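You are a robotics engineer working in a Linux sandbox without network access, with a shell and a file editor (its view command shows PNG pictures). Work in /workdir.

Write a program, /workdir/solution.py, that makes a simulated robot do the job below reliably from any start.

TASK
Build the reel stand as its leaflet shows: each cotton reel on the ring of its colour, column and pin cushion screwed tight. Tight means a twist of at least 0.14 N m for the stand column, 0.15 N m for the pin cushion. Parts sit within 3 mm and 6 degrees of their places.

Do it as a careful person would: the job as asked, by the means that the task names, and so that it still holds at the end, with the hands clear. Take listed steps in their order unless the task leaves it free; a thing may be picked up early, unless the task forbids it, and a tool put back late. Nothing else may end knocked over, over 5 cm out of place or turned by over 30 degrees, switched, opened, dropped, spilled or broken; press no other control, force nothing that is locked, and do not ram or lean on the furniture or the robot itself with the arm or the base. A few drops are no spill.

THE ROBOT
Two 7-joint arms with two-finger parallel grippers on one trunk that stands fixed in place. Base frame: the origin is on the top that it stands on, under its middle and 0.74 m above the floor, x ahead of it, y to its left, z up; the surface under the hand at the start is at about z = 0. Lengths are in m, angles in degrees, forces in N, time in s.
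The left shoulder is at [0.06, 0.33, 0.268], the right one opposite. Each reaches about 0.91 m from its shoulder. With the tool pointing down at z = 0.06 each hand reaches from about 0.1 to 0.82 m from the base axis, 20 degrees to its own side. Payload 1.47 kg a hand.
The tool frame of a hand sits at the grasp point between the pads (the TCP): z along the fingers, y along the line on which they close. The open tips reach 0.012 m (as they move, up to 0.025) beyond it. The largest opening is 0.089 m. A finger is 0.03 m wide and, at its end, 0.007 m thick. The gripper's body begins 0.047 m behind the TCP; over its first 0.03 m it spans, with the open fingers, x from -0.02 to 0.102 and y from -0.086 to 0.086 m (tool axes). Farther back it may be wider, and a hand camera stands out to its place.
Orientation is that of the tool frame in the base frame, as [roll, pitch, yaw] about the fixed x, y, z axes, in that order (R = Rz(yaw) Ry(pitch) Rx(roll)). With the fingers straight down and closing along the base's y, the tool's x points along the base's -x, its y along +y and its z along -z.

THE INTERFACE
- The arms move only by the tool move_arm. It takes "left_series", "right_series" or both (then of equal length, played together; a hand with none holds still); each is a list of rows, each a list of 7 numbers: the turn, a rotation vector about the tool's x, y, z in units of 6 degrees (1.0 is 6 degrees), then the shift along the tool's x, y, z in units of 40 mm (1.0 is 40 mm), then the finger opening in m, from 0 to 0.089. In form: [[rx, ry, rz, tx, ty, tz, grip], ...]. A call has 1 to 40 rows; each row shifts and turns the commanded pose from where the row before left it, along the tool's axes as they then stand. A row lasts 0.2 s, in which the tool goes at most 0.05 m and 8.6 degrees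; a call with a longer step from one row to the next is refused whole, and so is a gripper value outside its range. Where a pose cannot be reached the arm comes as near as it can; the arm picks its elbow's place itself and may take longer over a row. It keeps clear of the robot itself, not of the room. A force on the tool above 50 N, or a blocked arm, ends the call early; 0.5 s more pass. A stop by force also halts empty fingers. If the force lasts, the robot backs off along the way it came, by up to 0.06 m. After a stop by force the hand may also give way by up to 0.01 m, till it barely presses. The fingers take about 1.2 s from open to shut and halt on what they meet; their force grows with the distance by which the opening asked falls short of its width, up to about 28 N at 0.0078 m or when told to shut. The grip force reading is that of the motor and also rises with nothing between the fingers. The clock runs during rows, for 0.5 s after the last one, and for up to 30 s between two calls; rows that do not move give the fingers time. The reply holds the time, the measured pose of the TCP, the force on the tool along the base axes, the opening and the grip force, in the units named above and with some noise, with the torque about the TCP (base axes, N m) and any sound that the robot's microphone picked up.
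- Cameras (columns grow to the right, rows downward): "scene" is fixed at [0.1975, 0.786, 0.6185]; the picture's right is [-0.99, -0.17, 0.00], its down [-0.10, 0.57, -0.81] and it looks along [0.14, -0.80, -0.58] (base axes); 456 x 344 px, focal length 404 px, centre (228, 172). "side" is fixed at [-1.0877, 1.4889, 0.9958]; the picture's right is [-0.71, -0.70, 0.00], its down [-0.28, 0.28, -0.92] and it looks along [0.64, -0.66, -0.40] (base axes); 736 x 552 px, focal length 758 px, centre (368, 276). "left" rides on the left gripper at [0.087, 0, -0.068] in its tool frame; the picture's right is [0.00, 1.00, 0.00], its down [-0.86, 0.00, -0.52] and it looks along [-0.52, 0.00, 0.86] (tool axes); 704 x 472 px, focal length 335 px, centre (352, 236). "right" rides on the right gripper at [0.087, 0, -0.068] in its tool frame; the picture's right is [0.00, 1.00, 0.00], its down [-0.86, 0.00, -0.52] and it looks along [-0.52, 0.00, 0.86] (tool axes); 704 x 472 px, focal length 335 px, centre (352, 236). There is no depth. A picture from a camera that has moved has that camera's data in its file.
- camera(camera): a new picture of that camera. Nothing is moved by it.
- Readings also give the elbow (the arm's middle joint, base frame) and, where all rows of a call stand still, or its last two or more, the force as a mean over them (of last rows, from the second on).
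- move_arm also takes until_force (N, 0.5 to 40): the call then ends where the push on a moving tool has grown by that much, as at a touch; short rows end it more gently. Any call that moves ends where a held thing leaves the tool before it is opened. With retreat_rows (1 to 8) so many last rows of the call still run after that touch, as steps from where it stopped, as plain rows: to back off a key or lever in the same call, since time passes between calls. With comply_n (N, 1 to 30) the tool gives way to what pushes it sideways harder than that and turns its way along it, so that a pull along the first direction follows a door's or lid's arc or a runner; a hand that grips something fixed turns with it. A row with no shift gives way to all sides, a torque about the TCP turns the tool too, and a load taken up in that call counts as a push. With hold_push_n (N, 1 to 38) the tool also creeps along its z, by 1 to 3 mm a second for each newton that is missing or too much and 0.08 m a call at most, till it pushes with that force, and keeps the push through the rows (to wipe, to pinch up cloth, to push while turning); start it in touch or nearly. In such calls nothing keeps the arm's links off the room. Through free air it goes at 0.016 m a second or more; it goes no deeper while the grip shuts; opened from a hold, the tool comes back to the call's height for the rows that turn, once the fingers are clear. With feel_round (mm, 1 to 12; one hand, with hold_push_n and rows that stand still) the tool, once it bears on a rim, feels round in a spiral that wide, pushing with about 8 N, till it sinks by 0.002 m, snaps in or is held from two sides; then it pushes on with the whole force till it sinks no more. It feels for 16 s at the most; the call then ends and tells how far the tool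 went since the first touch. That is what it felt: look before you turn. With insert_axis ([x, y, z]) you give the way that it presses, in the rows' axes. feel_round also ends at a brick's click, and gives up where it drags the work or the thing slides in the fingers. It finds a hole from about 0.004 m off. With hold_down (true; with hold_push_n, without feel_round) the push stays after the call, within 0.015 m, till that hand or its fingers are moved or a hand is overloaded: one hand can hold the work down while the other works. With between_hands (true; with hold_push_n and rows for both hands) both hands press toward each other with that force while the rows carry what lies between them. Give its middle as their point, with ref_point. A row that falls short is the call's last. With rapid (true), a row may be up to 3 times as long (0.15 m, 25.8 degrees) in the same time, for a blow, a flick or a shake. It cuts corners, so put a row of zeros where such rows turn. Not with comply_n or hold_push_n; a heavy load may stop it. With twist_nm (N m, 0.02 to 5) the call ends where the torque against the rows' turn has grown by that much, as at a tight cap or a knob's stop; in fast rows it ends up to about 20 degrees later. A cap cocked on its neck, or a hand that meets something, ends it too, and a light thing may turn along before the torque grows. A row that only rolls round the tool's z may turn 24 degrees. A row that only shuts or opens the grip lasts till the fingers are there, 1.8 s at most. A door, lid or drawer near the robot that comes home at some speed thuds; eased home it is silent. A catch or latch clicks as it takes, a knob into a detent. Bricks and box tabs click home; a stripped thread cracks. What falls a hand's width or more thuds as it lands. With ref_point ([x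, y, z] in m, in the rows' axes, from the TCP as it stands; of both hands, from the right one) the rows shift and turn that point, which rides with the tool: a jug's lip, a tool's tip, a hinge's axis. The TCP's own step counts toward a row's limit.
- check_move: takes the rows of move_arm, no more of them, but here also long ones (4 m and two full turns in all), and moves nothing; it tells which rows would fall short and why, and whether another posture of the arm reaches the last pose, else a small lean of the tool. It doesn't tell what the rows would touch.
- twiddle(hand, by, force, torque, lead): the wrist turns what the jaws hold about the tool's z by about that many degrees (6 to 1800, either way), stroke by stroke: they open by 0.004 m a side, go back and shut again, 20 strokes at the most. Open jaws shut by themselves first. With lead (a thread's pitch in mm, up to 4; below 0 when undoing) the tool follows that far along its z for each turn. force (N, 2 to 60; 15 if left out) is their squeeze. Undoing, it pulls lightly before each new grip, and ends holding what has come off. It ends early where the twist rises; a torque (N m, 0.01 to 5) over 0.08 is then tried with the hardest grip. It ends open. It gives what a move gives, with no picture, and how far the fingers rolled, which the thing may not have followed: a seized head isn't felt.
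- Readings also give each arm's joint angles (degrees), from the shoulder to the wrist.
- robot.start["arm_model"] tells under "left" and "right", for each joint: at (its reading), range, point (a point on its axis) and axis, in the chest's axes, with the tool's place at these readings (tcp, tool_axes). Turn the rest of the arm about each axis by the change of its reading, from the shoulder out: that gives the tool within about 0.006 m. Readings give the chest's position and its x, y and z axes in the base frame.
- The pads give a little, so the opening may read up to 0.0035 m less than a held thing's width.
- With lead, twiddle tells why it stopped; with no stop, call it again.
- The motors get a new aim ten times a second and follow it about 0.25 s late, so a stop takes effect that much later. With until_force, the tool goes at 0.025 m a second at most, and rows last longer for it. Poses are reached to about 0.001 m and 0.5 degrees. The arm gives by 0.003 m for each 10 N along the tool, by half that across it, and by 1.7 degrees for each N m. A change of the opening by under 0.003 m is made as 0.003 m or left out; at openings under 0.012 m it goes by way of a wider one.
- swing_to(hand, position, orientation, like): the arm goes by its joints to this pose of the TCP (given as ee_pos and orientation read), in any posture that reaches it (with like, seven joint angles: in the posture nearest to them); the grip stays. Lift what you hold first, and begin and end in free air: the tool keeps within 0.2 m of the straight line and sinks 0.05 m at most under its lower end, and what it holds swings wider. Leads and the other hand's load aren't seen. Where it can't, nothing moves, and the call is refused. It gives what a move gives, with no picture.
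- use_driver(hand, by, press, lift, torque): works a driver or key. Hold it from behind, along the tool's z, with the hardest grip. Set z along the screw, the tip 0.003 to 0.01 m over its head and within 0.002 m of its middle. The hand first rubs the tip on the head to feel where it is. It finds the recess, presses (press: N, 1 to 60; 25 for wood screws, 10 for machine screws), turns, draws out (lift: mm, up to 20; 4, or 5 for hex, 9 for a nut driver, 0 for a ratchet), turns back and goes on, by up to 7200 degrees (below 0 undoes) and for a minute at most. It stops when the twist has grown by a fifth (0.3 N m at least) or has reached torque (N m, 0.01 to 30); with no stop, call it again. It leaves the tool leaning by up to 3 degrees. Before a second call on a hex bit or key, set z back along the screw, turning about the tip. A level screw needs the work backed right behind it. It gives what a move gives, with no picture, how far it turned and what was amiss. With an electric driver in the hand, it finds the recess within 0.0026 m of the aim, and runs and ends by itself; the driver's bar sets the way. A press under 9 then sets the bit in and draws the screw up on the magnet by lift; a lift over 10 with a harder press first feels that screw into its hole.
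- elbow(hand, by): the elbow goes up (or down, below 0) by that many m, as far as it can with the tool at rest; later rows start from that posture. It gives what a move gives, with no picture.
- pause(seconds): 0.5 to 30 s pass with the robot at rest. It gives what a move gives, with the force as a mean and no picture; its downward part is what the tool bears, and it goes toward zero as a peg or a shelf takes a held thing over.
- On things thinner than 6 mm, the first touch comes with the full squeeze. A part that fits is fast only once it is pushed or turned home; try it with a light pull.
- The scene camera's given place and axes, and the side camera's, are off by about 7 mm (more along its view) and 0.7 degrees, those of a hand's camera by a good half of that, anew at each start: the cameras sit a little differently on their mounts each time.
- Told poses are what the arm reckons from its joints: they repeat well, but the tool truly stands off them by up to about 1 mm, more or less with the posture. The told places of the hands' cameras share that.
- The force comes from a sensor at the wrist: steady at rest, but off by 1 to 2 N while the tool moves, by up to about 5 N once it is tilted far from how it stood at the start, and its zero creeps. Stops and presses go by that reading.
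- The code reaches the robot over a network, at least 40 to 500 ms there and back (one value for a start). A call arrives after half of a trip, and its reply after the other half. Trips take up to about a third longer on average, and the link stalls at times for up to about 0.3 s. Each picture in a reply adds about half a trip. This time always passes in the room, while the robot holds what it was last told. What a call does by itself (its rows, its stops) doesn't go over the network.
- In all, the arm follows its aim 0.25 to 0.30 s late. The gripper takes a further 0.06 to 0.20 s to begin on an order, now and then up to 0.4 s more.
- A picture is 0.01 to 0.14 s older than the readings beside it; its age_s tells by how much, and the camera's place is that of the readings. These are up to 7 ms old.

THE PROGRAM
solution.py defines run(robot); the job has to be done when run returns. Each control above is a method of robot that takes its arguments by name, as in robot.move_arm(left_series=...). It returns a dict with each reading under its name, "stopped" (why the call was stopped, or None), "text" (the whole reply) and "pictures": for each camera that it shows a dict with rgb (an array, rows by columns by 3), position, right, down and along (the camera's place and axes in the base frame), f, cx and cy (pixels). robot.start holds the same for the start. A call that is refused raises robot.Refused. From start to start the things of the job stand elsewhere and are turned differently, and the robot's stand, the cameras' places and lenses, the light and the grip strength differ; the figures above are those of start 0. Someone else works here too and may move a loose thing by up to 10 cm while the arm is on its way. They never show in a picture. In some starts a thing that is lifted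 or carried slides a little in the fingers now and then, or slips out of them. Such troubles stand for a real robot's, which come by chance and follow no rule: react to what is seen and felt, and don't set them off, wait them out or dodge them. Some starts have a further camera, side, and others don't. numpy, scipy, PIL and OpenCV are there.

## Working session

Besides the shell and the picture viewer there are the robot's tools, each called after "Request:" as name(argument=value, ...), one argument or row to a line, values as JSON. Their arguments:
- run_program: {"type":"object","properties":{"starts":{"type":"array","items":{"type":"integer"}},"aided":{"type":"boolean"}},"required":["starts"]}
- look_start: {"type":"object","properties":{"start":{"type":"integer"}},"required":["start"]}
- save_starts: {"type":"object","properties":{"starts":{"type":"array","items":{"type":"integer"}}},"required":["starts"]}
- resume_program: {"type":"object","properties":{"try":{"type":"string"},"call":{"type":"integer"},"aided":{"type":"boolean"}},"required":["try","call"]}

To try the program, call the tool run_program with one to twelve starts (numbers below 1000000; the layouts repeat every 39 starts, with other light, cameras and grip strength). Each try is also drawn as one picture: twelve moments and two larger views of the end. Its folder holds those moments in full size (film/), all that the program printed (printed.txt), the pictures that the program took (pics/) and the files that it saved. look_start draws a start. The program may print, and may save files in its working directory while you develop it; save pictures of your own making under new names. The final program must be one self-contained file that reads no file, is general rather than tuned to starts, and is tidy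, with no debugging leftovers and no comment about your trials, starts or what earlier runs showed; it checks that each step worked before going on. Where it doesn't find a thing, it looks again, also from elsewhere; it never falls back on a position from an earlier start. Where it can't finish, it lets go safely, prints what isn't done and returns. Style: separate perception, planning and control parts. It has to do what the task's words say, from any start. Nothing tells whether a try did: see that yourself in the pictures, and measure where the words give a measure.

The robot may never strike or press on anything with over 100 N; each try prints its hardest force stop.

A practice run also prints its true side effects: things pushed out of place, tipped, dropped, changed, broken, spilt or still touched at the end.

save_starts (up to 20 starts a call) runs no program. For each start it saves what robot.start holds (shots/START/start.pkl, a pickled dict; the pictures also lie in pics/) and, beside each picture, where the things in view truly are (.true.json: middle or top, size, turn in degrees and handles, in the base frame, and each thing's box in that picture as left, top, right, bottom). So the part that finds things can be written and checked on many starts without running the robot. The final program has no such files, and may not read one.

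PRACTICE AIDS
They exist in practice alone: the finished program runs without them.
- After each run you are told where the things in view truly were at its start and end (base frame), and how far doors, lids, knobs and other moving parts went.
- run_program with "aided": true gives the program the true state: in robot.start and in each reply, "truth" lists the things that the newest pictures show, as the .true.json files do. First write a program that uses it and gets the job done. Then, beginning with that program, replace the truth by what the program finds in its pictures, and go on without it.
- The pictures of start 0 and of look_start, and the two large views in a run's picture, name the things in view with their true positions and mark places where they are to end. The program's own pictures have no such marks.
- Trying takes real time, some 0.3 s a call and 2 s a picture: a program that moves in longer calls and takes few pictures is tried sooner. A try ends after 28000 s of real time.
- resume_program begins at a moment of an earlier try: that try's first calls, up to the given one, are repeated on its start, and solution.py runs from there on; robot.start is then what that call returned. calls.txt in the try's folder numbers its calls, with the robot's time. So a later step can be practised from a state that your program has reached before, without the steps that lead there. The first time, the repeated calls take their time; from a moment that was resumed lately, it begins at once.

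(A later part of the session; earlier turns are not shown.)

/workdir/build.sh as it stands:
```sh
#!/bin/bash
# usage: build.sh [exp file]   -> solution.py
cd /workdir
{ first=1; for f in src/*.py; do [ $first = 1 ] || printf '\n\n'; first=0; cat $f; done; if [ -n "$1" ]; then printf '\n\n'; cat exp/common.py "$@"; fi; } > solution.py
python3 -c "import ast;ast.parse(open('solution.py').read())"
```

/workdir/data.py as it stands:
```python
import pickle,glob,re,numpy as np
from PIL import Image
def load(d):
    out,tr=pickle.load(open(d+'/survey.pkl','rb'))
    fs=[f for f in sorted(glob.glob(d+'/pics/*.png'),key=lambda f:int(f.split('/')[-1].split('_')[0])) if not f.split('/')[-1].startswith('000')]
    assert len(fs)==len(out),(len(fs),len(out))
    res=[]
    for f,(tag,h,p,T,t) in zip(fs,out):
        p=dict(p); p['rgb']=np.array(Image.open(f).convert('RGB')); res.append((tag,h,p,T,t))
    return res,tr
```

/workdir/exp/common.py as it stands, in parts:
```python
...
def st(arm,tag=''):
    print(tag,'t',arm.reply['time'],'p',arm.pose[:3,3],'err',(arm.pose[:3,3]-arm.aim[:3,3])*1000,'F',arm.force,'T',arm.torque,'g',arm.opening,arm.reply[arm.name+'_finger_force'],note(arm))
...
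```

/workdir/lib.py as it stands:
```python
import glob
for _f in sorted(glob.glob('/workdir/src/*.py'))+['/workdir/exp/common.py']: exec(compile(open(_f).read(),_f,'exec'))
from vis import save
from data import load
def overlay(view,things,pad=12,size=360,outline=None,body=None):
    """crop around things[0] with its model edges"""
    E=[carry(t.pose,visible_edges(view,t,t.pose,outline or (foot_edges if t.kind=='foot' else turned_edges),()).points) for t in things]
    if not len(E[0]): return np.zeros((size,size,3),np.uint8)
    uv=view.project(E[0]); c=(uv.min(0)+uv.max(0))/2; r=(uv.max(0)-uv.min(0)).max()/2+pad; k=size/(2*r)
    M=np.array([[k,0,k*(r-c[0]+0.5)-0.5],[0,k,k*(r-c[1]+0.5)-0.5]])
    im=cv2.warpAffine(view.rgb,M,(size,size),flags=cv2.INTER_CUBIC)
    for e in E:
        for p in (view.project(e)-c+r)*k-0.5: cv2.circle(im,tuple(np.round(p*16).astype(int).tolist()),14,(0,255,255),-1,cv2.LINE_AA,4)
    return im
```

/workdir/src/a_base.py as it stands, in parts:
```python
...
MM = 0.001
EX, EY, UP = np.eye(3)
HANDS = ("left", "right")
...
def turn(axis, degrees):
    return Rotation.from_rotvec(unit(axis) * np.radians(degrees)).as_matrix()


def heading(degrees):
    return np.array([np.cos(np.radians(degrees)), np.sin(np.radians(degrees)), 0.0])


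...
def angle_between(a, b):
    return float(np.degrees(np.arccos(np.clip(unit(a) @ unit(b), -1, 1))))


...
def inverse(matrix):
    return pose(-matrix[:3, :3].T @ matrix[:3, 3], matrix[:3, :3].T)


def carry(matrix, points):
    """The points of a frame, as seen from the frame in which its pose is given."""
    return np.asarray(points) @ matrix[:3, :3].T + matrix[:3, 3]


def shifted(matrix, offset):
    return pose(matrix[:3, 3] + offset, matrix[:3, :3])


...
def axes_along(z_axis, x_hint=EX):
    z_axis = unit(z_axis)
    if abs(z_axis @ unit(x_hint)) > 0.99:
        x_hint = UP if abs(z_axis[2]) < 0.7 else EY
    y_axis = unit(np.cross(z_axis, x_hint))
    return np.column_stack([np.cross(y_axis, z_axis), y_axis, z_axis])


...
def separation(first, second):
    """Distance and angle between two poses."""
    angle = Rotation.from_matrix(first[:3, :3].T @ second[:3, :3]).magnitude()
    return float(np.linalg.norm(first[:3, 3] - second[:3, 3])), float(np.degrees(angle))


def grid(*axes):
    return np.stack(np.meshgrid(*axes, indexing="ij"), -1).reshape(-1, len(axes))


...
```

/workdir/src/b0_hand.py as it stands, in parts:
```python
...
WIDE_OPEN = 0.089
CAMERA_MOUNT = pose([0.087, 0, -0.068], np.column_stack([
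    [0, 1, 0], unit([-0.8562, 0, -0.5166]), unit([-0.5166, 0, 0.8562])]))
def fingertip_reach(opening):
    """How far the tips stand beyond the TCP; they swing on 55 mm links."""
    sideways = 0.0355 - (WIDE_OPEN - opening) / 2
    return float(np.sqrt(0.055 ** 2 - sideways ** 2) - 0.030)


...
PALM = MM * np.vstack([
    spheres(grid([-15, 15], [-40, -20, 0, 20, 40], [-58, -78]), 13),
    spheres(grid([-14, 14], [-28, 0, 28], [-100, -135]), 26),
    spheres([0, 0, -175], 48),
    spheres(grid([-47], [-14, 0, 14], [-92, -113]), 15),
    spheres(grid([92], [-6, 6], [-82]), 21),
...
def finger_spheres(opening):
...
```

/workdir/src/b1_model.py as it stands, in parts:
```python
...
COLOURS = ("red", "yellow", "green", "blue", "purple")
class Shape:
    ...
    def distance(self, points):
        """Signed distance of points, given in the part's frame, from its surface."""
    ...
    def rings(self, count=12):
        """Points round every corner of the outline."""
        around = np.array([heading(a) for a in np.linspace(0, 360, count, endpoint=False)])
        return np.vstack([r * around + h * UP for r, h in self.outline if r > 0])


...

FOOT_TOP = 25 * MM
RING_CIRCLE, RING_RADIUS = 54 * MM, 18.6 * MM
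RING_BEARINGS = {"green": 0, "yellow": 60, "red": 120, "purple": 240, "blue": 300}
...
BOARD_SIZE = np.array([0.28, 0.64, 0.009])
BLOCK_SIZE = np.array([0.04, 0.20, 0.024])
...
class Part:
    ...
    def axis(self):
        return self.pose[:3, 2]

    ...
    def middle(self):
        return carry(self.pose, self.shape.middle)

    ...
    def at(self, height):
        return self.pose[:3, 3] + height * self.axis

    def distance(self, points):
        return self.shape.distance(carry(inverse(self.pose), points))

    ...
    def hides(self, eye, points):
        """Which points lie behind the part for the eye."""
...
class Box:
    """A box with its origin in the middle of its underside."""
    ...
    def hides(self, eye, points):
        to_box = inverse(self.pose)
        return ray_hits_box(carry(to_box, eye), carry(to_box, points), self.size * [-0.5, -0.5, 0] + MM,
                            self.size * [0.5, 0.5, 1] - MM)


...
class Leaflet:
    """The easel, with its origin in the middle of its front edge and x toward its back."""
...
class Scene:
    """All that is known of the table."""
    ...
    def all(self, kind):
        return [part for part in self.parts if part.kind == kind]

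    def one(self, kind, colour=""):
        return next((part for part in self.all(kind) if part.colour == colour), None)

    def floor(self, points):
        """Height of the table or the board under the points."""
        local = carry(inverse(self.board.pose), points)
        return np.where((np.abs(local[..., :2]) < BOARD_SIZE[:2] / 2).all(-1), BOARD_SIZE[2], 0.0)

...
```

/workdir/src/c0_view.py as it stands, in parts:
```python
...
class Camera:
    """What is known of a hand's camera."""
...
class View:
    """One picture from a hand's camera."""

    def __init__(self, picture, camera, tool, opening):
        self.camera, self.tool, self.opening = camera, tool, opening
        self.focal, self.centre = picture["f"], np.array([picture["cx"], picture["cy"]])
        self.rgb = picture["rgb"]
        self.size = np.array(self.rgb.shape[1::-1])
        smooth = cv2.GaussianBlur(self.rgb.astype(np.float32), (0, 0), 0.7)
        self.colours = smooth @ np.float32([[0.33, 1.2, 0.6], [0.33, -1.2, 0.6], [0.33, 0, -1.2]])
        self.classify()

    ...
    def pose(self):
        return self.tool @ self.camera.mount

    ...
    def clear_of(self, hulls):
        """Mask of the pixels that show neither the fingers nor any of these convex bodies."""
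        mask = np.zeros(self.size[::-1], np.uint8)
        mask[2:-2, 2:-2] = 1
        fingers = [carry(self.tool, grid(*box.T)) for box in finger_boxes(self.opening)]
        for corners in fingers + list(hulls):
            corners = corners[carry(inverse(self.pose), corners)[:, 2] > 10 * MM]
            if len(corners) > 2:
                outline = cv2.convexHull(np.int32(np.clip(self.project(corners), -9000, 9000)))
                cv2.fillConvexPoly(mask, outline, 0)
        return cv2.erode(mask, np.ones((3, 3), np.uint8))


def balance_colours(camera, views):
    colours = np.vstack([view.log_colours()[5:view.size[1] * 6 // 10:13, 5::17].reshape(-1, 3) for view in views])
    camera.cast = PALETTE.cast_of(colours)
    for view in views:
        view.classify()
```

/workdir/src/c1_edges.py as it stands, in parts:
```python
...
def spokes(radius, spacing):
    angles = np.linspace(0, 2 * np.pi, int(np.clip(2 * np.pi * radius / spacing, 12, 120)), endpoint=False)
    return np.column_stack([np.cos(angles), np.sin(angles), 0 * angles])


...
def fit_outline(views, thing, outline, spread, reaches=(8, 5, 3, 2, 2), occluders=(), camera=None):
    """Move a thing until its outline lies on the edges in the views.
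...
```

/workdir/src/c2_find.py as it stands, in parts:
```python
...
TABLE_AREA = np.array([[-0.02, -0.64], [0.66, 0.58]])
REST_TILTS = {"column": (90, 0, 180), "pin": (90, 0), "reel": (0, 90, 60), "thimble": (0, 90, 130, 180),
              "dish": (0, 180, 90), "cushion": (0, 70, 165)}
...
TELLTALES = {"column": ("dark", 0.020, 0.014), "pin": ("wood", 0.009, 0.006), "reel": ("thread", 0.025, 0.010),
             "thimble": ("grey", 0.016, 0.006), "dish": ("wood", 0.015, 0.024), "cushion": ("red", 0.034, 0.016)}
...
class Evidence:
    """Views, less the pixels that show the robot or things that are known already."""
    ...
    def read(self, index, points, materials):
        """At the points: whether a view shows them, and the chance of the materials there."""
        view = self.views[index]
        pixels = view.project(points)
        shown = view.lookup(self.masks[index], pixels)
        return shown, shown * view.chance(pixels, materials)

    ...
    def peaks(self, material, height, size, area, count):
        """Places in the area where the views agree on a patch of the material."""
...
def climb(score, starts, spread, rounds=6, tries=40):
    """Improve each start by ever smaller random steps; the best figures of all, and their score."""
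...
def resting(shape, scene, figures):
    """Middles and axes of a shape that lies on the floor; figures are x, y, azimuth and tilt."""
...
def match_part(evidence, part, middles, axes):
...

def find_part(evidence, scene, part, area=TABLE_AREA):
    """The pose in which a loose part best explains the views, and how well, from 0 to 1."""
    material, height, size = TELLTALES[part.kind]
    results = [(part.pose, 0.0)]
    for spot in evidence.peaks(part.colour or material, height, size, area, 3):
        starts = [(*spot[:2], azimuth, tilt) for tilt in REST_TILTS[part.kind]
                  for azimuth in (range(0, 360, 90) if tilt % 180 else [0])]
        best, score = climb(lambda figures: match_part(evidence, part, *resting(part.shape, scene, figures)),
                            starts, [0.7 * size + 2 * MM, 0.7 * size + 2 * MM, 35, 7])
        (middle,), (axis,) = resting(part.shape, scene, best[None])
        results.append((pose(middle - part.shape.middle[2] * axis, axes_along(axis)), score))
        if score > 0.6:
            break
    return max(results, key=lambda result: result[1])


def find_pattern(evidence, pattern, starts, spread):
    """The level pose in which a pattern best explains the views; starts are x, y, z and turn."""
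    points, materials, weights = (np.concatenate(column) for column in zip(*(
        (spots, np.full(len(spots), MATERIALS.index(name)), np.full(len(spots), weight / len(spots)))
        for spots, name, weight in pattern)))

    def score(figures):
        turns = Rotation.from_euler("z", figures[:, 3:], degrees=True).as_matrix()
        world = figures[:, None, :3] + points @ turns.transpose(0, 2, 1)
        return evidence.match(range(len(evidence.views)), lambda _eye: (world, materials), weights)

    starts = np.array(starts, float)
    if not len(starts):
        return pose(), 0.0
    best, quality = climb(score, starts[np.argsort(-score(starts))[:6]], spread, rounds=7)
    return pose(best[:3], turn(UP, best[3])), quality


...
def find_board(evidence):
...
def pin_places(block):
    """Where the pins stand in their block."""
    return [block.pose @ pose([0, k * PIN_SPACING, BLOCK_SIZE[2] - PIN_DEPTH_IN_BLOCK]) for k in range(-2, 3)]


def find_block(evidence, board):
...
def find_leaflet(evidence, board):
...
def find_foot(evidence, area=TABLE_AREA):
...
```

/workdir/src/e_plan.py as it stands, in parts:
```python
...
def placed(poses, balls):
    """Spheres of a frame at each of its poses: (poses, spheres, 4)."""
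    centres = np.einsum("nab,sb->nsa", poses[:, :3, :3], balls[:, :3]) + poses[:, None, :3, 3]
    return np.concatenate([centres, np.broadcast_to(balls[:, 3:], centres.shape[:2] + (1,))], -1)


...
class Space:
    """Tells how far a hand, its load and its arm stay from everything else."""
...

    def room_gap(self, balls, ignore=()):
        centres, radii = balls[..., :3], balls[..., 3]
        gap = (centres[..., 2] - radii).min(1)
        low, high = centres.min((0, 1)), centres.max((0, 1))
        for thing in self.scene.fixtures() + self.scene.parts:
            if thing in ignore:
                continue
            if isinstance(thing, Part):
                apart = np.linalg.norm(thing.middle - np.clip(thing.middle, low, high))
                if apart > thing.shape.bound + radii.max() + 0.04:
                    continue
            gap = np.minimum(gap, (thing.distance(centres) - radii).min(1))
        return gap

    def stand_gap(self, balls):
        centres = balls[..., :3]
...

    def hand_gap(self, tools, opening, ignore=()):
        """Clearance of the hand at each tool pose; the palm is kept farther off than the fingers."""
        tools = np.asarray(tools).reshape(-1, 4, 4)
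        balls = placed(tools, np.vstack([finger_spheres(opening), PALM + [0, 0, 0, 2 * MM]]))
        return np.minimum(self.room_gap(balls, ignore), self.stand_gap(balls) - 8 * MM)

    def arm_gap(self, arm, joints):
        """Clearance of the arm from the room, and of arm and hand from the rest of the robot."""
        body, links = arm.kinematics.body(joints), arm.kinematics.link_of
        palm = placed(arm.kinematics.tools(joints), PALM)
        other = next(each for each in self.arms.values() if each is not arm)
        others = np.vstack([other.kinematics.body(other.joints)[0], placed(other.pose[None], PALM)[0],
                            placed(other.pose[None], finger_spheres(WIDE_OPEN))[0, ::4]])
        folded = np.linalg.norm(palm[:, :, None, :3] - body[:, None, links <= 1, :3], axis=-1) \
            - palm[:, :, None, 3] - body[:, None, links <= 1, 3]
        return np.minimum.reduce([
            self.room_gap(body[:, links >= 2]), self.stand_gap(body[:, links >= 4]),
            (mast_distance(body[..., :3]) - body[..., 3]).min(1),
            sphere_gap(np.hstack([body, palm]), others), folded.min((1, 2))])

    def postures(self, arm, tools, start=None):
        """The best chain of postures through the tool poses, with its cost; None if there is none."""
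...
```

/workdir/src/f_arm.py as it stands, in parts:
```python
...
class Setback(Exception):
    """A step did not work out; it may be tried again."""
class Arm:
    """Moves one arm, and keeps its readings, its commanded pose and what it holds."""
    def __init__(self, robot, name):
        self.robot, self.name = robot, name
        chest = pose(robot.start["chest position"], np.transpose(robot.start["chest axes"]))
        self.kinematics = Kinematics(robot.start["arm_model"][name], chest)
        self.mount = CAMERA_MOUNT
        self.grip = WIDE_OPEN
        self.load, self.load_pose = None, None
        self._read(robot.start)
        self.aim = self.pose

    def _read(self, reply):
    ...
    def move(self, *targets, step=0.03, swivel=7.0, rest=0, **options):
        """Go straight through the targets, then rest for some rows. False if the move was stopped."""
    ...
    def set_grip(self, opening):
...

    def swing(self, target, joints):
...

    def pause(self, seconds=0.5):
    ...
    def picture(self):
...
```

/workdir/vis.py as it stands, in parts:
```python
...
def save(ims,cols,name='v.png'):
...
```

```bash
cd /workdir
python3 - <<'EOF'
s=open('src/c0_view.py').read()
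s=s.replace('''    def __init__(self, picture, camera, tool, opening):
        self.camera, self.tool, self.opening = camera, tool, opening
''','''    def __init__(self, picture, camera, tool, opening, robot_hulls=()):
        self.camera, self.tool, self.opening, self.robot_hulls = camera, tool, opening, list(robot_hulls)
''')
s=s.replace('''        """Mask of the pixels that show neither the fingers nor any of these convex bodies."""''','''        """Mask of the pixels that show neither the robot nor any of these convex bodies."""''')
s=s.replace("for corners in fingers + list(hulls):","for corners in fingers + self.robot_hulls + list(hulls):")
open('src/c0_view.py','w').write(s)

s=open('src/f_arm.py').read()
s=s.replace("        self.mount = CAMERA_MOUNT\n","        self.camera = Camera()\n")
open('src/f_arm.py','w').write(s)

s=open('src/c2_find.py').read()
a=s.index('def find_part('); b=s.index('def find_pattern(')
s=s[:a]+'''def rest_near(evidence, scene, part, spot, states, reach):
    """The best way for the part to rest near the spot, from states of (azimuth, tilt), and its match."""
    best, score = climb(lambda figures: match_part(evidence, part, *resting(part.shape, scene, figures)),
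                        [(*spot[:2], *state) for state in states], [reach, reach, 35, 7])
    (middle,), (axis,) = resting(part.shape, scene, best[None])
    return centred(part.shape, middle, axis), score


def centred(shape, middle, axis):
    return pose(middle - shape.middle[2] * axis, axes_along(axis))


def states_of(tilts):
    return [(azimuth, tilt) for tilt in tilts for azimuth in (range(0, 360, 90) if tilt % 180 else [0])]


def find_part(evidence, scene, part, area=TABLE_AREA):
    """The pose in which a loose part best explains the views, and how well, from 0 to 1."""
    material, height, size = TELLTALES[part.kind]
    results = [(part.pose, 0.0)]
    for spot in evidence.peaks(part.colour or material, height, size, area, 3):
        results.append(rest_near(evidence, scene, part, spot, states_of(REST_TILTS[part.kind]), 0.7 * size + 2 * MM))
        if results[-1][1] > 0.6:
            break
    return max(results, key=lambda result: result[1])


def hovering(scene, part):
    """How far the part's lowest point is above the floor."""
    rims = carry(part.pose, part.shape.rings(24))
    return float((rims[:, 2] - scene.floor(rims)).min())


def settle_part(evidence, scene, part):
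    """Decide by the edges which way round a part lies, near where it was found: its pose and its support."""
    shape, others = part.shape, [other for other in scene.parts if other is not part]
    guesses = [part.pose] + [rest_near(evidence, scene, part, part.middle, states_of([tilt]), 4 * MM)[0]
                             for tilt in REST_TILTS[part.kind]]
    if part.kind == "column":
        body = part.at(COLUMN_BODY / 2)
        guesses.append(pose(body + COLUMN_BODY / 2 * part.axis, axes_along(-part.axis)))
    elif part.kind == "thimble":
        guesses += [centred(shape, middle, axis) for middle, axis in zip(*resting(shape, scene, np.array(
            [(*part.middle[:2], azimuth, tilt) for tilt in (90, 130) for azimuth in range(0, 360, 45)])))]
    results = []
    for guess in guesses:
        trial = replace(part, pose=guess)
        fit = fit_outline(evidence.views, trial, turned_edges, [3, 3, 3, 9, 9, 0], occluders=others)
        trial.pose = fit.pose
        match = match_part(evidence, trial, trial.middle[None], trial.axis[None])[0]
        results.append((fit, fit.support + 0.5 * match - 0.03 * max(0, abs(hovering(scene, trial)) / MM - 1.5)))
    return max(results, key=lambda result: result[1])[0]


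'''+s[b:]
open('src/c2_find.py','w').write(s)
s=open('src/b1_model.py').read()
s=s.replace("FOOT_TOP = 25 * MM\n","FOOT_TOP, COLUMN_BODY = 25 * MM, 95 * MM\n")
open('src/b1_model.py','w').write(s)
EOF
cat > src/e2_grasp.py <<'EOF'
# =============================================================================
# Planning: where to look from, how to hold a part and where to put it down
# =============================================================================

POINTING_DOWN = np.diag([-1.0, 1.0, -1.0])
CAMERA_SLANT = angle_between(CAMERA_MOUNT[:3, 2], UP)

# How each kind is held: its width there, the height on its axis that the pads take, and how far
# behind the fingertips that place may lie, best first.
HOLDS = {
    "column": (0.028, 0.085, (0.020, 0.014)),
    "pin": (0.008, 0.064, (0.010,)),
    "reel": (0.0296, 0.038, (0.012, 0.008)),
    "thimble": (0.0175, 0.014, (0.006, 0.004)),
    "dish": (0.080, 0.012, (0.006, 0.004)),
    "cushion": (0.0508, 0.039, (0.013, 0.009)),
}


def viewpoint(target, distance, azimuth, elevation, raised=0.0):
    """The tool pose from which the hand's camera sees the target, that many degrees above its picture's middle."""
    toward_eye = heading(azimuth) * np.cos(np.radians(elevation)) + UP * np.sin(np.radians(elevation))
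    rotation = turn(UP, azimuth - 180) @ turn(EY, elevation - 90 + CAMERA_SLANT + raised) @ POINTING_DOWN
    return pose(target + distance * toward_eye - rotation @ CAMERA_MOUNT[:3, 3], rotation)


@dataclass(eq=False)
class Grasp:
    """How a part lies in the tool frame, its width there, and what counts against holding it so."""
    hold: np.ndarray
    width: float
    cost: float = 0.0

    @property
    def opening(self):
        return min(self.width + 0.014, WIDE_OPEN)

    def tools(self, part_pose, rolls):
        """Tool poses round the part's axis; at roll 0 and 180 the fingers close along a level line."""
        frame = pose(part_pose[:3, 3], axes_along(part_pose[:3, 2], UP))
        return np.array([frame @ pose(rotation=turn(UP, roll)) @ inverse(self.hold) for roll in rolls])


def grasp(width, height, depth, lean=0.0, forward=0.0, cost=0.0):
    """A grasp with the part's upper end toward the palm, or leaning from there toward the camera."""
    rotation = turn(EY, -lean) @ POINTING_DOWN
    pinch = np.array([forward, 0, fingertip_reach(width) - depth])
    return Grasp(pose(pinch - height * rotation[:, 2], rotation), width, cost)


def top_grasps(part):
    width, height, depths = HOLDS[part.kind]
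    return [grasp(width, height, depth, cost=0.5 * rank) for rank, depth in enumerate(depths)]


def turning_grasps(part, tilt):
    """Grasps from which the part can be set down at the given tilt."""
    width, heights = {"column": (0.026, (0.068, 0.055)), "pin": (0.008, (0.055, 0.045)), "reel": (0.0296, (0.028, 0.022)),
                      "thimble": (0.0175, (0.012,)), "dish": (0.080, (0.010,)), "cushion": (0.0508, (0.039,))}[part.kind]
    halfway = (part.tilt + tilt) / 2
    return [grasp(width, height, depth, side * (halfway + off), forward,
                  cost=abs(off) / 40 + 0.3 * rank + (0.014 - depth) / 0.008 + abs(forward) / 0.012)
            for rank, height in enumerate(heights) for side in (1, -1) for off in (-15, -8, 0, 8, 15)
            for depth in (0.014, 0.009, 0.005) for forward in (0, -0.008, 0.008)]


@dataclass(eq=False)
class Reach:
    """A tool pose at a part, the pose from which it is approached, and the posture there."""
    tool: np.ndarray
    above: np.ndarray
    joints: np.ndarray
    cost: float


class Planner:
    """Chooses tool poses that are free and within an arm's reach."""

    def __init__(self, space):
        self.space, self.scene = space, space.scene

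    def viewpoints(self, arm, target, distance, elevations, unlike=(), ignore=()):
        """Free tool poses that show the target, with their postures; the nearest first, unlike given azimuths."""
        others = [thing for thing in self.scene.parts + [self.scene.block] if thing and thing not in ignore]
        options = []
        for azimuth in range(0, 360, 30):
            if any(abs((azimuth - other + 180) % 360 - 180) < 55 for other in unlike):
                continue
            for rank, elevation in enumerate(elevations):
                tool = viewpoint(target, distance, azimuth, elevation, 4)
                eye, around = carry(tool, CAMERA_MOUNT[:3, 3]), target + 0.01 * spokes(1, 1)
                if self.space.hand_gap(tool, arm.opening)[0] > 0.018:
                    hidden = np.any([thing.hides(eye, around) for thing in others] + [np.zeros(len(around))], 0).mean()
                    options.append((4 * hidden + 0.7 * rank + separation(arm.pose, tool)[1] / 120, azimuth, tool))
        for _, azimuth, tool in sorted(options, key=lambda option: option[0]):
            found = self.space.postures(arm, [tool])
            if found and found[1] < 4:
                yield tool, found[0][0], azimuth

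    def free_tools(self, part, part_pose, hold, rolls, openings, away, ignore=()):
        """Tool poses with room for the hand at the part and on the way out: (cost, tool, tool above)."""
        tools = hold.tools(part_pose, rolls)
        tools = tools[tools[:, 2, 2] < -0.35]
        tips = placed(tools, finger_spheres(hold.width))
        tools = tools[(tips[..., 2] - tips[..., 3] - self.scene.floor(tips[..., :3])).min(1, initial=1) > 0.8 * MM]
        if not len(tools):
            return []
        ignore = [part, *ignore]
        gaps = np.min([self.space.hand_gap(tools, opening, ignore, floor=False) for opening in openings] +
                      [self.space.hand_gap([shifted(tool, share * away) for tool in tools], openings[-1], ignore, floor=False)
                       for share in (0.15, 0.35, 0.65, 1)], 0)
        return [(hold.cost + (max(0, 0.01 - gap) / 0.005) ** 2, tool, shifted(tool, away))
                for gap, tool in zip(gaps, tools) if gap > 0.5 * MM]

    def reach(self, arm, options, most=8):
        """The best of the options that the arm can reach."""
        reaches = []
        for cost, tool, above in sorted(options, key=lambda option: option[0] + separation(arm.pose, option[1])[1] / 400):
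            found = self.space.postures(arm, [above, tool])
            if found:
                reaches.append(Reach(tool, above, found[0][0], cost + found[1]))
                if len(reaches) == most or reaches[-1].cost < cost + 0.25:
                    break
        return min(reaches, key=lambda each: each.cost, default=None)

    def free_spots(self, part, near):
        """Level places on the board, the roomiest near the given point first."""
        half = BOARD_SIZE[:2] / 2 - 0.04
        spots = carry(self.scene.board.pose, grid(np.arange(-half[0], half[0], 0.02), np.arange(-half[1], half[1], 0.02),
                                                  [BOARD_SIZE[2]]))
        things = [thing for thing in self.scene.parts + [self.scene.block, self.scene.leaflet] if thing is not part]
        room = np.min([thing.distance(spots + 0.012 * UP) for thing in things], 0)
        cost = np.maximum(0, 0.09 - room) / 0.02 + np.linalg.norm((spots - near)[:, :2], axis=1) / 0.15
        chosen = []
        for index in np.argsort(cost):
            if room[index] > part.shape.bound + 0.005 and all(np.linalg.norm(spots[index] - spot) > 0.05 for spot in chosen):
                chosen.append(spots[index])
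        return chosen[:5]
EOF
python3 - <<'EOF'
s=open('/workdir/src/e_plan.py').read()
s=s.replace('''    def hand_gap(self, tools, opening, ignore=()):
        """Clearance of the hand at each tool pose; the palm is kept farther off than the fingers."""
        tools = np.asarray(tools).reshape(-1, 4, 4)
        balls = placed(tools, np.vstack([finger_spheres(opening), PALM + [0, 0, 0, 2 * MM]]))
        return np.minimum(self.room_gap(balls, ignore), self.stand_gap(balls) - 8 * MM)
''','''    def hand_gap(self, tools, opening, ignore=(), floor=True):
        """Clearance of the hand at each tool pose; without floor, the fingers may come close to that."""
        tools = np.asarray(tools).reshape(-1, 4, 4)
        fingers, palm = placed(tools, finger_spheres(opening)), placed(tools, PALM + [0, 0, 0, 2 * MM])
        return np.minimum.reduce([self.room_gap(fingers, ignore, floor), self.room_gap(palm, ignore),
                                  self.stand_gap(np.hstack([fingers, palm])) - 8 * MM])
''')
s=s.replace('''    def room_gap(self, balls, ignore=()):
        centres, radii = balls[..., :3], balls[..., 3]
        gap = (centres[..., 2] - radii).min(1)
''','''    def room_gap(self, balls, ignore=(), floor=True):
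        centres, radii = balls[..., :3], balls[..., 3]
        gap = (centres[..., 2] - radii).min(1) + (0 if floor else 1)
''')
s=s.replace("            if thing in ignore:\n","            if thing in ignore or (thing is self.scene.board and not floor):\n")
s=s.replace('''    def hand_gap(self, tools''','''    def robot_hulls(self, arm):
        """Convex bodies round what the arm's camera may see of the robot, but for its own hand."""
        other = self.other(arm)
        hulls = [np.vstack([each.kinematics.shoulder * [1, 1, k] + 0.068 * spokes(1, 0.5) for k in (0, 1.2)])
                 for each in self.arms.values()]
        hulls += [np.vstack([[-0.01, 0, z] + 0.052 * spokes(1, 0.5) for z in (0, 0.1)]),
                  grid([-0.125, 0.065], [-0.032, 0.032], [0.08, 0.11]),
                  carry(other.pose, grid([-0.06, 0.115], [-0.06, 0.06], [-0.2, -0.047])),
                  carry(other.pose, grid([-0.02, 0.02], [-0.08, 0.08], [-0.05, 0.025]))]
        return hulls

    def other(self, arm):
        return next(each for each in self.arms.values() if each is not arm)

    def hand_gap(self, tools''')
s=s.replace("        other = next(each for each in self.arms.values() if each is not arm)\n        others","        other = self.other(arm)\n        others")
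open('/workdir/src/e_plan.py','w').write(s)
EOF
mv src/e_plan.py src/e1_plan.py
cat > src/g_look.py <<'EOF'
# =============================================================================
# Control: getting about and looking
# =============================================================================

SURVEY_LANES = {"right": (-0.04, -0.22, -0.40), "left": (0.04, 0.20, 0.36)}
LOOSE_PARTS = [("dish", ""), ("column", ""), ("cushion", "")] + [("reel", colour) for colour in COLOURS] + [("thimble", "")]


class Lookout:
    """Takes the hands about, and keeps the scene up to date from their cameras."""

    def __init__(self, robot):
        self.scene = Scene()
        self.arms = {name: Arm(robot, name) for name in HANDS}
        self.space = Space(self.scene, self.arms)
        self.planner = Planner(self.space)
        self.refused = robot.Refused

    def travel(self, arm, tool, joints):
        """Swing to the tool pose by a free way."""
        way = self.space.way(arm, joints)
        if way is None:
            raise Setback("there is no free way for the arm")
        for posture in way:
            try:
                arm.swing(tool if posture is way[-1] else arm.kinematics.tools(posture)[0], posture)
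            except self.refused as refusal:
                raise Setback("the arm refused a swing") from refusal
            if arm.stopped:
                raise Setback("the arm met something on its way")

    def go(self, arm, tool):
        found = self.space.postures(arm, [tool])
        if not found:
            raise Setback("a place is out of reach")
        self.travel(arm, tool, found[0][0])

    def park(self, arm):
        side = 1 if arm.name == "left" else -1
        tool = pose([0.30, 0.52 * side, 0.30], turn(UP, 30 * side) @ POINTING_DOWN)
        if separation(arm.pose, tool)[0] > 0.01:
            self.go(arm, tool)

    def look(self, arm):
        arm.pause()
        return View(arm.picture(), arm.camera, arm.pose, arm.opening, self.space.robot_hulls(arm))

    def sweep(self, arm):
        """Views of the arm's side of the table, from the front and from behind."""
        lanes = SURVEY_LANES[arm.name]
        tools = [viewpoint(np.array([0.33, y, 0]), 0.37, 180, 70) for y in lanes]
        tools += [viewpoint(np.array([0.26, y, 0]), 0.37, 0, 65) for y in lanes[::-1]]
        self.park(self.space.other(arm))
        views = []
        for tool in tools:
            try:
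                self.go(arm, tool)
                views.append(self.look(arm))
            except Setback:
                continue
        return views

    def close_views(self, arm, part, target, count, distance=0.17, elevations=(58, 70, 82)):
        """Views of a part from several sides."""
        views, azimuths = [], []
        for _ in range(count):
            for tool, joints, azimuth in self.planner.viewpoints(arm, target, distance, elevations, azimuths, [part]):
                try:
                    self.travel(arm, tool, joints)
                except Setback:
                    continue
                views.append(self.look(arm))
                azimuths.append(azimuth)
                break
        return views

    def survey(self):
        """Find everything, and set each camera's mount right by the foot's rings."""
        scene, views = self.scene, {}
        for name in ("right", "left"):
            views[name] = self.sweep(self.arms[name])
            balance_colours(self.arms[name].camera, views[name])
        overview = views["left"] + views["right"]
        foot, quality = find_foot(Evidence(overview))
        scene.parts.append(foot)
        self.read_table(overview)
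        for name in ("left", "right"):
            arm = self.arms[name]
            self.park(self.space.other(arm))
            views[name] += self.close_views(arm, foot, foot.at(FOOT_TOP), 4, 0.19, (60, 75))
            foot.pose = fit_outline(views[name], foot, foot_edges, [6, 6, 6, 5, 5, 6], (14, 10, 8, 5, 3, 2, 2),
                                    camera=arm.camera).pose
        del scene.parts[1:]
        self.read_table(overview)

    def read_table(self, views):
        scene = self.scene
        evidence = Evidence(views, scene.one("foot").hulls())
        scene.board, _ = find_board(evidence)
        scene.block, _ = find_block(evidence, scene.board)
        scene.leaflet, _ = find_leaflet(evidence, scene.board)
        for thing, outline in ((scene.board, board_edges), (scene.block, block_edges), (scene.leaflet, leaflet_edges)):
            thing.pose = fit_outline(views, thing, outline, [6, 6, 0, 0, 0, 2]).pose
        scene.parts += [Part("pin", place) for place in pin_places(scene.block)]
        for kind, colour in LOOSE_PARTS:
            part = Part(kind, pose(), colour)
            part.pose, _ = find_part(Evidence(views, scene.hulls()), scene, part)
            part.pose = fit_outline(views, part, turned_edges, [3, 3, 3, 6, 6, 0], (4, 3, 2, 2), scene.parts).pose
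            scene.parts.append(part)

    def inspect(self, arm, part, count=2):
        """Look at a loose part from close by and from several sides."""
        views = self.close_views(arm, part, part.middle, count)
        evidence = Evidence(views, self.scene.hulls(but=[part]))
        part.pose, quality = find_part(evidence, self.scene, part, part.middle[:2] + [[-0.12], [0.12]])
        fit = settle_part(evidence, self.scene, part)
        part.pose = fit.pose
        return quality, fit.support
EOF
cat >> exp/common.py <<'EOF'
VIEWS=[]
_look=Lookout.look
def _logged(self,arm):
    v=_look(self,arm); VIEWS.append(dict(hand=arm.name,tool=v.tool,opening=v.opening,f=v.focal,c=v.centre,hulls=v.robot_hulls,truth=arm.reply.get('truth'),time=arm.reply['time'])); return v
Lookout.look=_logged
def dump_state(lo,name='state.pkl'):
    sc=lo.scene
    pickle.dump(dict(board=sc.board.pose,block=sc.block.pose,leaflet=sc.leaflet.pose,parts=[(p.kind,p.pose,p.colour) for p in sc.parts],
        cams={h:(a.camera.mount,a.camera.cast) for h,a in lo.arms.items()},views=VIEWS,
        loads={h:(sc.parts.index(a.load),a.load_pose,a.grip) for h,a in lo.arms.items() if a.load}),open(name,'wb'))
def load_state(lo,path):
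    s=pickle.load(open(path,'rb')); sc=lo.scene
    sc.board,sc.block,sc.leaflet=Box(s['board'],BOARD_SIZE),Box(s['block'],BLOCK_SIZE),Leaflet(s['leaflet'])
    sc.parts[:]=[Part(*p) for p in s['parts']]
    for h,a in lo.arms.items():
        a.camera.mount,a.camera.cast=s['cams'][h]; a.grip=a.opening if a.opening<0.088 else WIDE_OPEN
        if h in s['loads']: i,a.load_pose,a.grip=s['loads'][h]; a.load=sc.parts[i]
EOF
cat > exp/e3.py <<'EOF'
def pick(lo,arm,part,g,r):
    arm.set_grip(WIDE_OPEN); lo.travel(arm,r.above,r.joints); v=lo.look(arm)
    arm.set_grip(g.opening); arm.move(shifted(r.tool,0.02*UP)); arm.move(r.tool,step=0.005,until_force=8); st(arm,'down')
    arm.set_grip(0); st(arm,'grip'); arm.load,arm.load_pose=part,inverse(arm.pose)@part.pose
    arm.move(r.above); v=lo.look(arm); st(arm,'lift')
    h=replace(part,pose=arm.pose@arm.load_pose); f=fit_outline([v],h,turned_edges,[2,2,2,4,4,0])
    print(' inhand',round(f.support,2),(inverse(arm.pose)@f.pose-arm.load_pose)[:3,3]*1000,(inverse(arm.pose)@f.pose-arm.load_pose)[:3,2]*57)
def run(robot):
    lo=Lookout(robot); sc=lo.scene; pl=lo.planner; L,R=lo.arms['left'],lo.arms['right']
    lo.survey(); lo.park(R)
    col=sc.one('column'); print(lo.inspect(L,col),col.middle,col.axis)
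    best=None
    for g in sorted(turning_grasps(col,0),key=lambda g:g.cost):
        o=pl.free_tools(col,col.pose,g,(0,180),(g.width,g.opening),0.07*UP)
        if not o: continue
        r=pl.reach(L,o)
        if not r: continue
        for spot in pl.free_spots(col,col.middle):
            o2=pl.free_tools(col,pose(spot),g,range(0,360,20),(g.width,g.opening),0.07*UP); r2=pl.reach(L,o2,3)
            if r2: break
        if r2 and (best is None or r.cost+r2.cost<best[0]): best=(r.cost+r2.cost,g,r,r2,spot)
        if best and best[0]<2*g.cost+1.5: break
    c,g,r,r2,spot=best; print('plan',c,g.hold[:3,2:].T,spot)
    pick(lo,L,col,g,r)
    lo.travel(L,r2.above,r2.joints); lo.look(L)
    L.move(shifted(r2.tool,0.005*UP)); L.move(shifted(r2.tool,-0.005*UP),step=0.001,until_force=4); st(L,'set'); print(' dz',(L.pose-r2.tool)[2,3]*1000)
    L.set_grip(g.opening); col.pose=L.pose@L.load_pose; L.load=None
    L.move(shifted(L.aim,-0.05*L.aim[:3,2]),shifted(r2.above,-0.05*L.aim[:3,2])); L.set_grip(WIDE_OPEN)
    print(lo.inspect(L,col),col.pose[:3,3],col.axis)
    g=top_grasps(col)[0]; r=pl.reach(L,pl.free_tools(col,pose(col.pose[:3,3]),g,range(0,360,20),(g.width,g.opening),0.07*UP))
    pick(lo,L,col,g,r)
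    foot=sc.one('foot'); T=pose(foot.at(FOOT_TOP),foot.pose[:3,:3])
    r=pl.reach(L,pl.free_tools(col,T,g,range(0,360,20),(g.width,g.opening),0.04*UP))
    lo.travel(L,r.above,r.joints); v=lo.look(L); col.pose=L.pose@L.load_pose
    f=fit_outline([v],foot,foot_edges,[3,3,0.5,0.3,0.3,3],occluders=[col]); print('foot',f.support,(f.pose-foot.pose)[:3,3]*1000,foot.pose[:3,2:].T); foot.pose=f.pose
    dump_state(lo)
EOF
./build.sh exp/e3.py
```

```text
(no output)
```

Request:
run_program(
  starts=[7],
  aided=true,
)

```text
start 7: the program ran to its end; ended at 210 s after 111 calls; force stops 0; side effects: reel stand column is still touched; picture: runs/008_start7/film.png
truly, at the start (base frame, m): round stand foot middle [0.296, 0.035, 0.03], turned -89.0 degrees; reel pin middle [0.366, 0.321, 0.049], turned -89.0 degrees; cotton reel middle [0.258, -0.324, 0.022], turned -63.0 degrees; reel pin middle [0.367, 0.281, 0.049], turned -89.0 degrees; cotton reel middle [0.438, -0.3, 0.022], turned 116.0 degrees; reel pin middle [0.368, 0.241, 0.049], turned -89.0 degrees; cotton reel middle [0.167, -0.204, 0.031], turned 68.0 degrees; reel pin middle [0.368, 0.201, 0.049], turned -89.0 degrees; cotton reel middle [0.422, -0.11, 0.031], turned 133.0 degrees; reel pin middle [0.369, 0.161, 0.049], turned -89.0 degrees; cotton reel middle [0.426, 0.004, 0.031], turned 61.0 degrees; steel thimble middle [0.306, -0.123, 0.02], turned -86.0 degrees; button dish middle [0.162, 0.16, 0.019], turned 89.0 degrees; stand column middle [0.277, 0.26, 0.025], turned 160.0 degrees; pin cushion middle [0.301, 0.174, 0.038], turned -144.0 degrees; reel stand leaflet middle [0.566, 0.026, 0.133], turned -91.0 degrees
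truly, at the end (base frame, m): round stand foot middle [0.296, 0.035, 0.03], turned -89.0 degrees; reel pin middle [0.366, 0.321, 0.049], turned -89.0 degrees; cotton reel middle [0.258, -0.324, 0.022], turned -63.0 degrees; reel pin middle [0.367, 0.281, 0.049], turned -89.0 degrees; cotton reel middle [0.438, -0.3, 0.022], turned 116.0 degrees; reel pin middle [0.368, 0.241, 0.049], turned -89.0 degrees; cotton reel middle [0.167, -0.204, 0.031], turned 68.0 degrees; reel pin middle [0.368, 0.201, 0.049], turned -89.0 degrees; cotton reel middle [0.422, -0.11, 0.031], turned 133.0 degrees; reel pin middle [0.369, 0.161, 0.049], turned -89.0 degrees; cotton reel middle [0.426, 0.004, 0.031], turned 61.0 degrees; steel thimble middle [0.306, -0.123, 0.02], turned -86.0 degrees; button dish middle [0.162, 0.16, 0.019], turned 89.0 degrees; stand column middle [0.296, 0.035, 0.131], turned -19.0 degrees; pin cushion middle [0.301, 0.174, 0.038], turned -144.0 degrees; reel stand board middle [0.296, 0.035, 0.005], turned -89.0 degrees
(0.7814919682019286, 0.47538097796044987) [0.2777 0.2602 0.0267] [ 0.3564  0.9341 -0.0197]
plan 3.2623644590044805 [[-0.8709  0.     -0.4914]
 [ 0.0512  0.      0.0443]] [0.2518 0.2736 0.009 ]
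down t 157.5 p [0.2819 0.2714 0.0404] err [-0.154  -0.1399  0.5024] F [-0.4  0.2  0.6] T [ 0.02 -0.06  0.04] g 0.0403 0.1 []
grip t 159.0 p [0.2819 0.2714 0.0404] err [-0.154  -0.1399  0.5024] F [-0.1  0.   0.8] T [ 0.03 -0.06  0.04] g 0.0288 27.8 []
lift t 161.9 p [0.2817 0.2714 0.1104] err [-0.354  -0.1399  0.5024] F [-0.4  0.1  0. ] T [ 0.04 -0.05  0.03] g 0.0288 27.9 []
 inhand 0.5 [-0.9589 -0.205   0.5602] [-0.852   0.113   1.5644]
set t 173.9 p [0.2567 0.286  0.0751] err [0. 0. 0.] F [-0.7  0.1  0.6] T [ 0.04 -0.08  0.1 ] g 0.0288 28.0 ["stopped in row 8 (left hand): the force on the tool changed by as much as was asked; the commanded pose now lies on the row's line, as far along as the tool got"]
 dz -0.2668162388948653
(0.7558825129928168, 0.5028701589799917) [0.2502 0.27   0.009 ] [0.0164 0.0143 0.9998]
down t 200.0 p [0.25   0.2697 0.099 ] err [-0.2168 -0.2641  0.1958] F [-0.2 -0.1  1. ] T [ 0.03 -0.04  0.  ] g 0.042 0.0 []
grip t 201.7 p [0.2501 0.2697 0.0991] err [-0.1168 -0.2641  0.2958] F [-0.1  0.1  1.1] T [ 0.01 -0.04  0.  ] g 0.0292 28.4 []
lift t 204.5 p [0.25   0.2691 0.1692] err [-0.2168 -0.8641  0.3958] F [-0.1  0.   0.2] T [ 0.   -0.02  0.  ] g 0.0292 27.7 []
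 inhand 0.51 [-1.485  -0.2392 -0.345 ] [1.9101 1.5747 0.0132]
foot 1.0 [-0.2996  0.3451  0.2318] [[ 0.0008 -0.001   1.    ]
 [ 0.2962  0.0346  0.0115]]
```

```bash
cd /workdir && cat >> lib.py <<'EOF'
from PIL import Image
def load_run(d,name='state.pkl'):
    s=pickle.load(open(d+'/'+name,'rb')); sc=Scene()
    sc.board,sc.block,sc.leaflet=Box(s['board'],BOARD_SIZE),Box(s['block'],BLOCK_SIZE),Leaflet(s['leaflet'])
    sc.parts[:]=[Part(*p) for p in s['parts']]
    cams={h:Camera(*s['cams'][h]) for h in HANDS}
    fs=[f for f in sorted(glob.glob(d+'/pics/*.png'),key=lambda f:int(f.split('/')[-1].split('_')[0])) if not f.split('/')[-1].startswith('000')]
    fs=fs[len(fs)-len(s['views']):] if 'resume' in s else fs
    class Lazy:
        def __len__(self): return len(s['views'])
        def __getitem__(self,i):
            v=s['views'][i]; V=View(dict(rgb=np.array(Image.open(fs[i]).convert('RGB')),f=v['f'],cx=v['c'][0],cy=v['c'][1]),cams[v['hand']],v['tool'],v['opening'],v['hulls']); V.meta=v; V.file=fs[i]; return V
    return sc,Lazy(),s
EOF
python3 -c "
from lib import *
sc,V,s=load_run('runs/008_start7'); print(len(V))
col=sc.one('column'); n=len(V)
up=Part('column',pose([0.2502,0.27,0.009]))
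ims=[overlay(V[i],[up],size=470) for i in (n-5,n-4,n-3)]
ims+=[cv2.resize(V[i].rgb[:,117:587],(470,470)) for i in (n-7,n-2,n-1)]
save(ims,3)
"; tail -3 runs/008_start7/calls.txt
cat > exp/e4.py <<'EOF'
def run(robot):
    lo=Lookout(robot); sc=lo.scene; pl=lo.planner; L,R=lo.arms['left'],lo.arms['right']
    load_state(lo,'/workdir/runs/008_start7/state.pkl'); col=L.load; foot=sc.one('foot')
    T=shifted(L.pose,foot.at(FOOT_TOP)-col.pose[:3,3])
    def s(tag):
        st(L,tag); print('   h',((L.pose-T)[:3,3]*1000).round(1),[ (t['centre'],t['yaw'],t['tilt']) for t in L.reply['truth'] if t['name'] in('stand column','round stand foot')])
    L.move(shifted(T,0.02*UP)); L.move(T,step=0.001,until_force=5); s('touch'); L.pause(); s('p')
    L.move(rest=8,hold_push_n=6); s('push')
    for k in range(6):
        L._read(robot.twiddle(hand='left',by=360,force=20,torque=0.2,lead=1.5)); L.aim=L.pose; s('tw')
        lo.look(L)
        if 'twist' in L.reply['text'] and L.stopped: break
EOF
./build.sh exp/e4.py
```

```text
30
109 207.5 s swing_to
110 208.9 s pause
111 209.2 s camera
```

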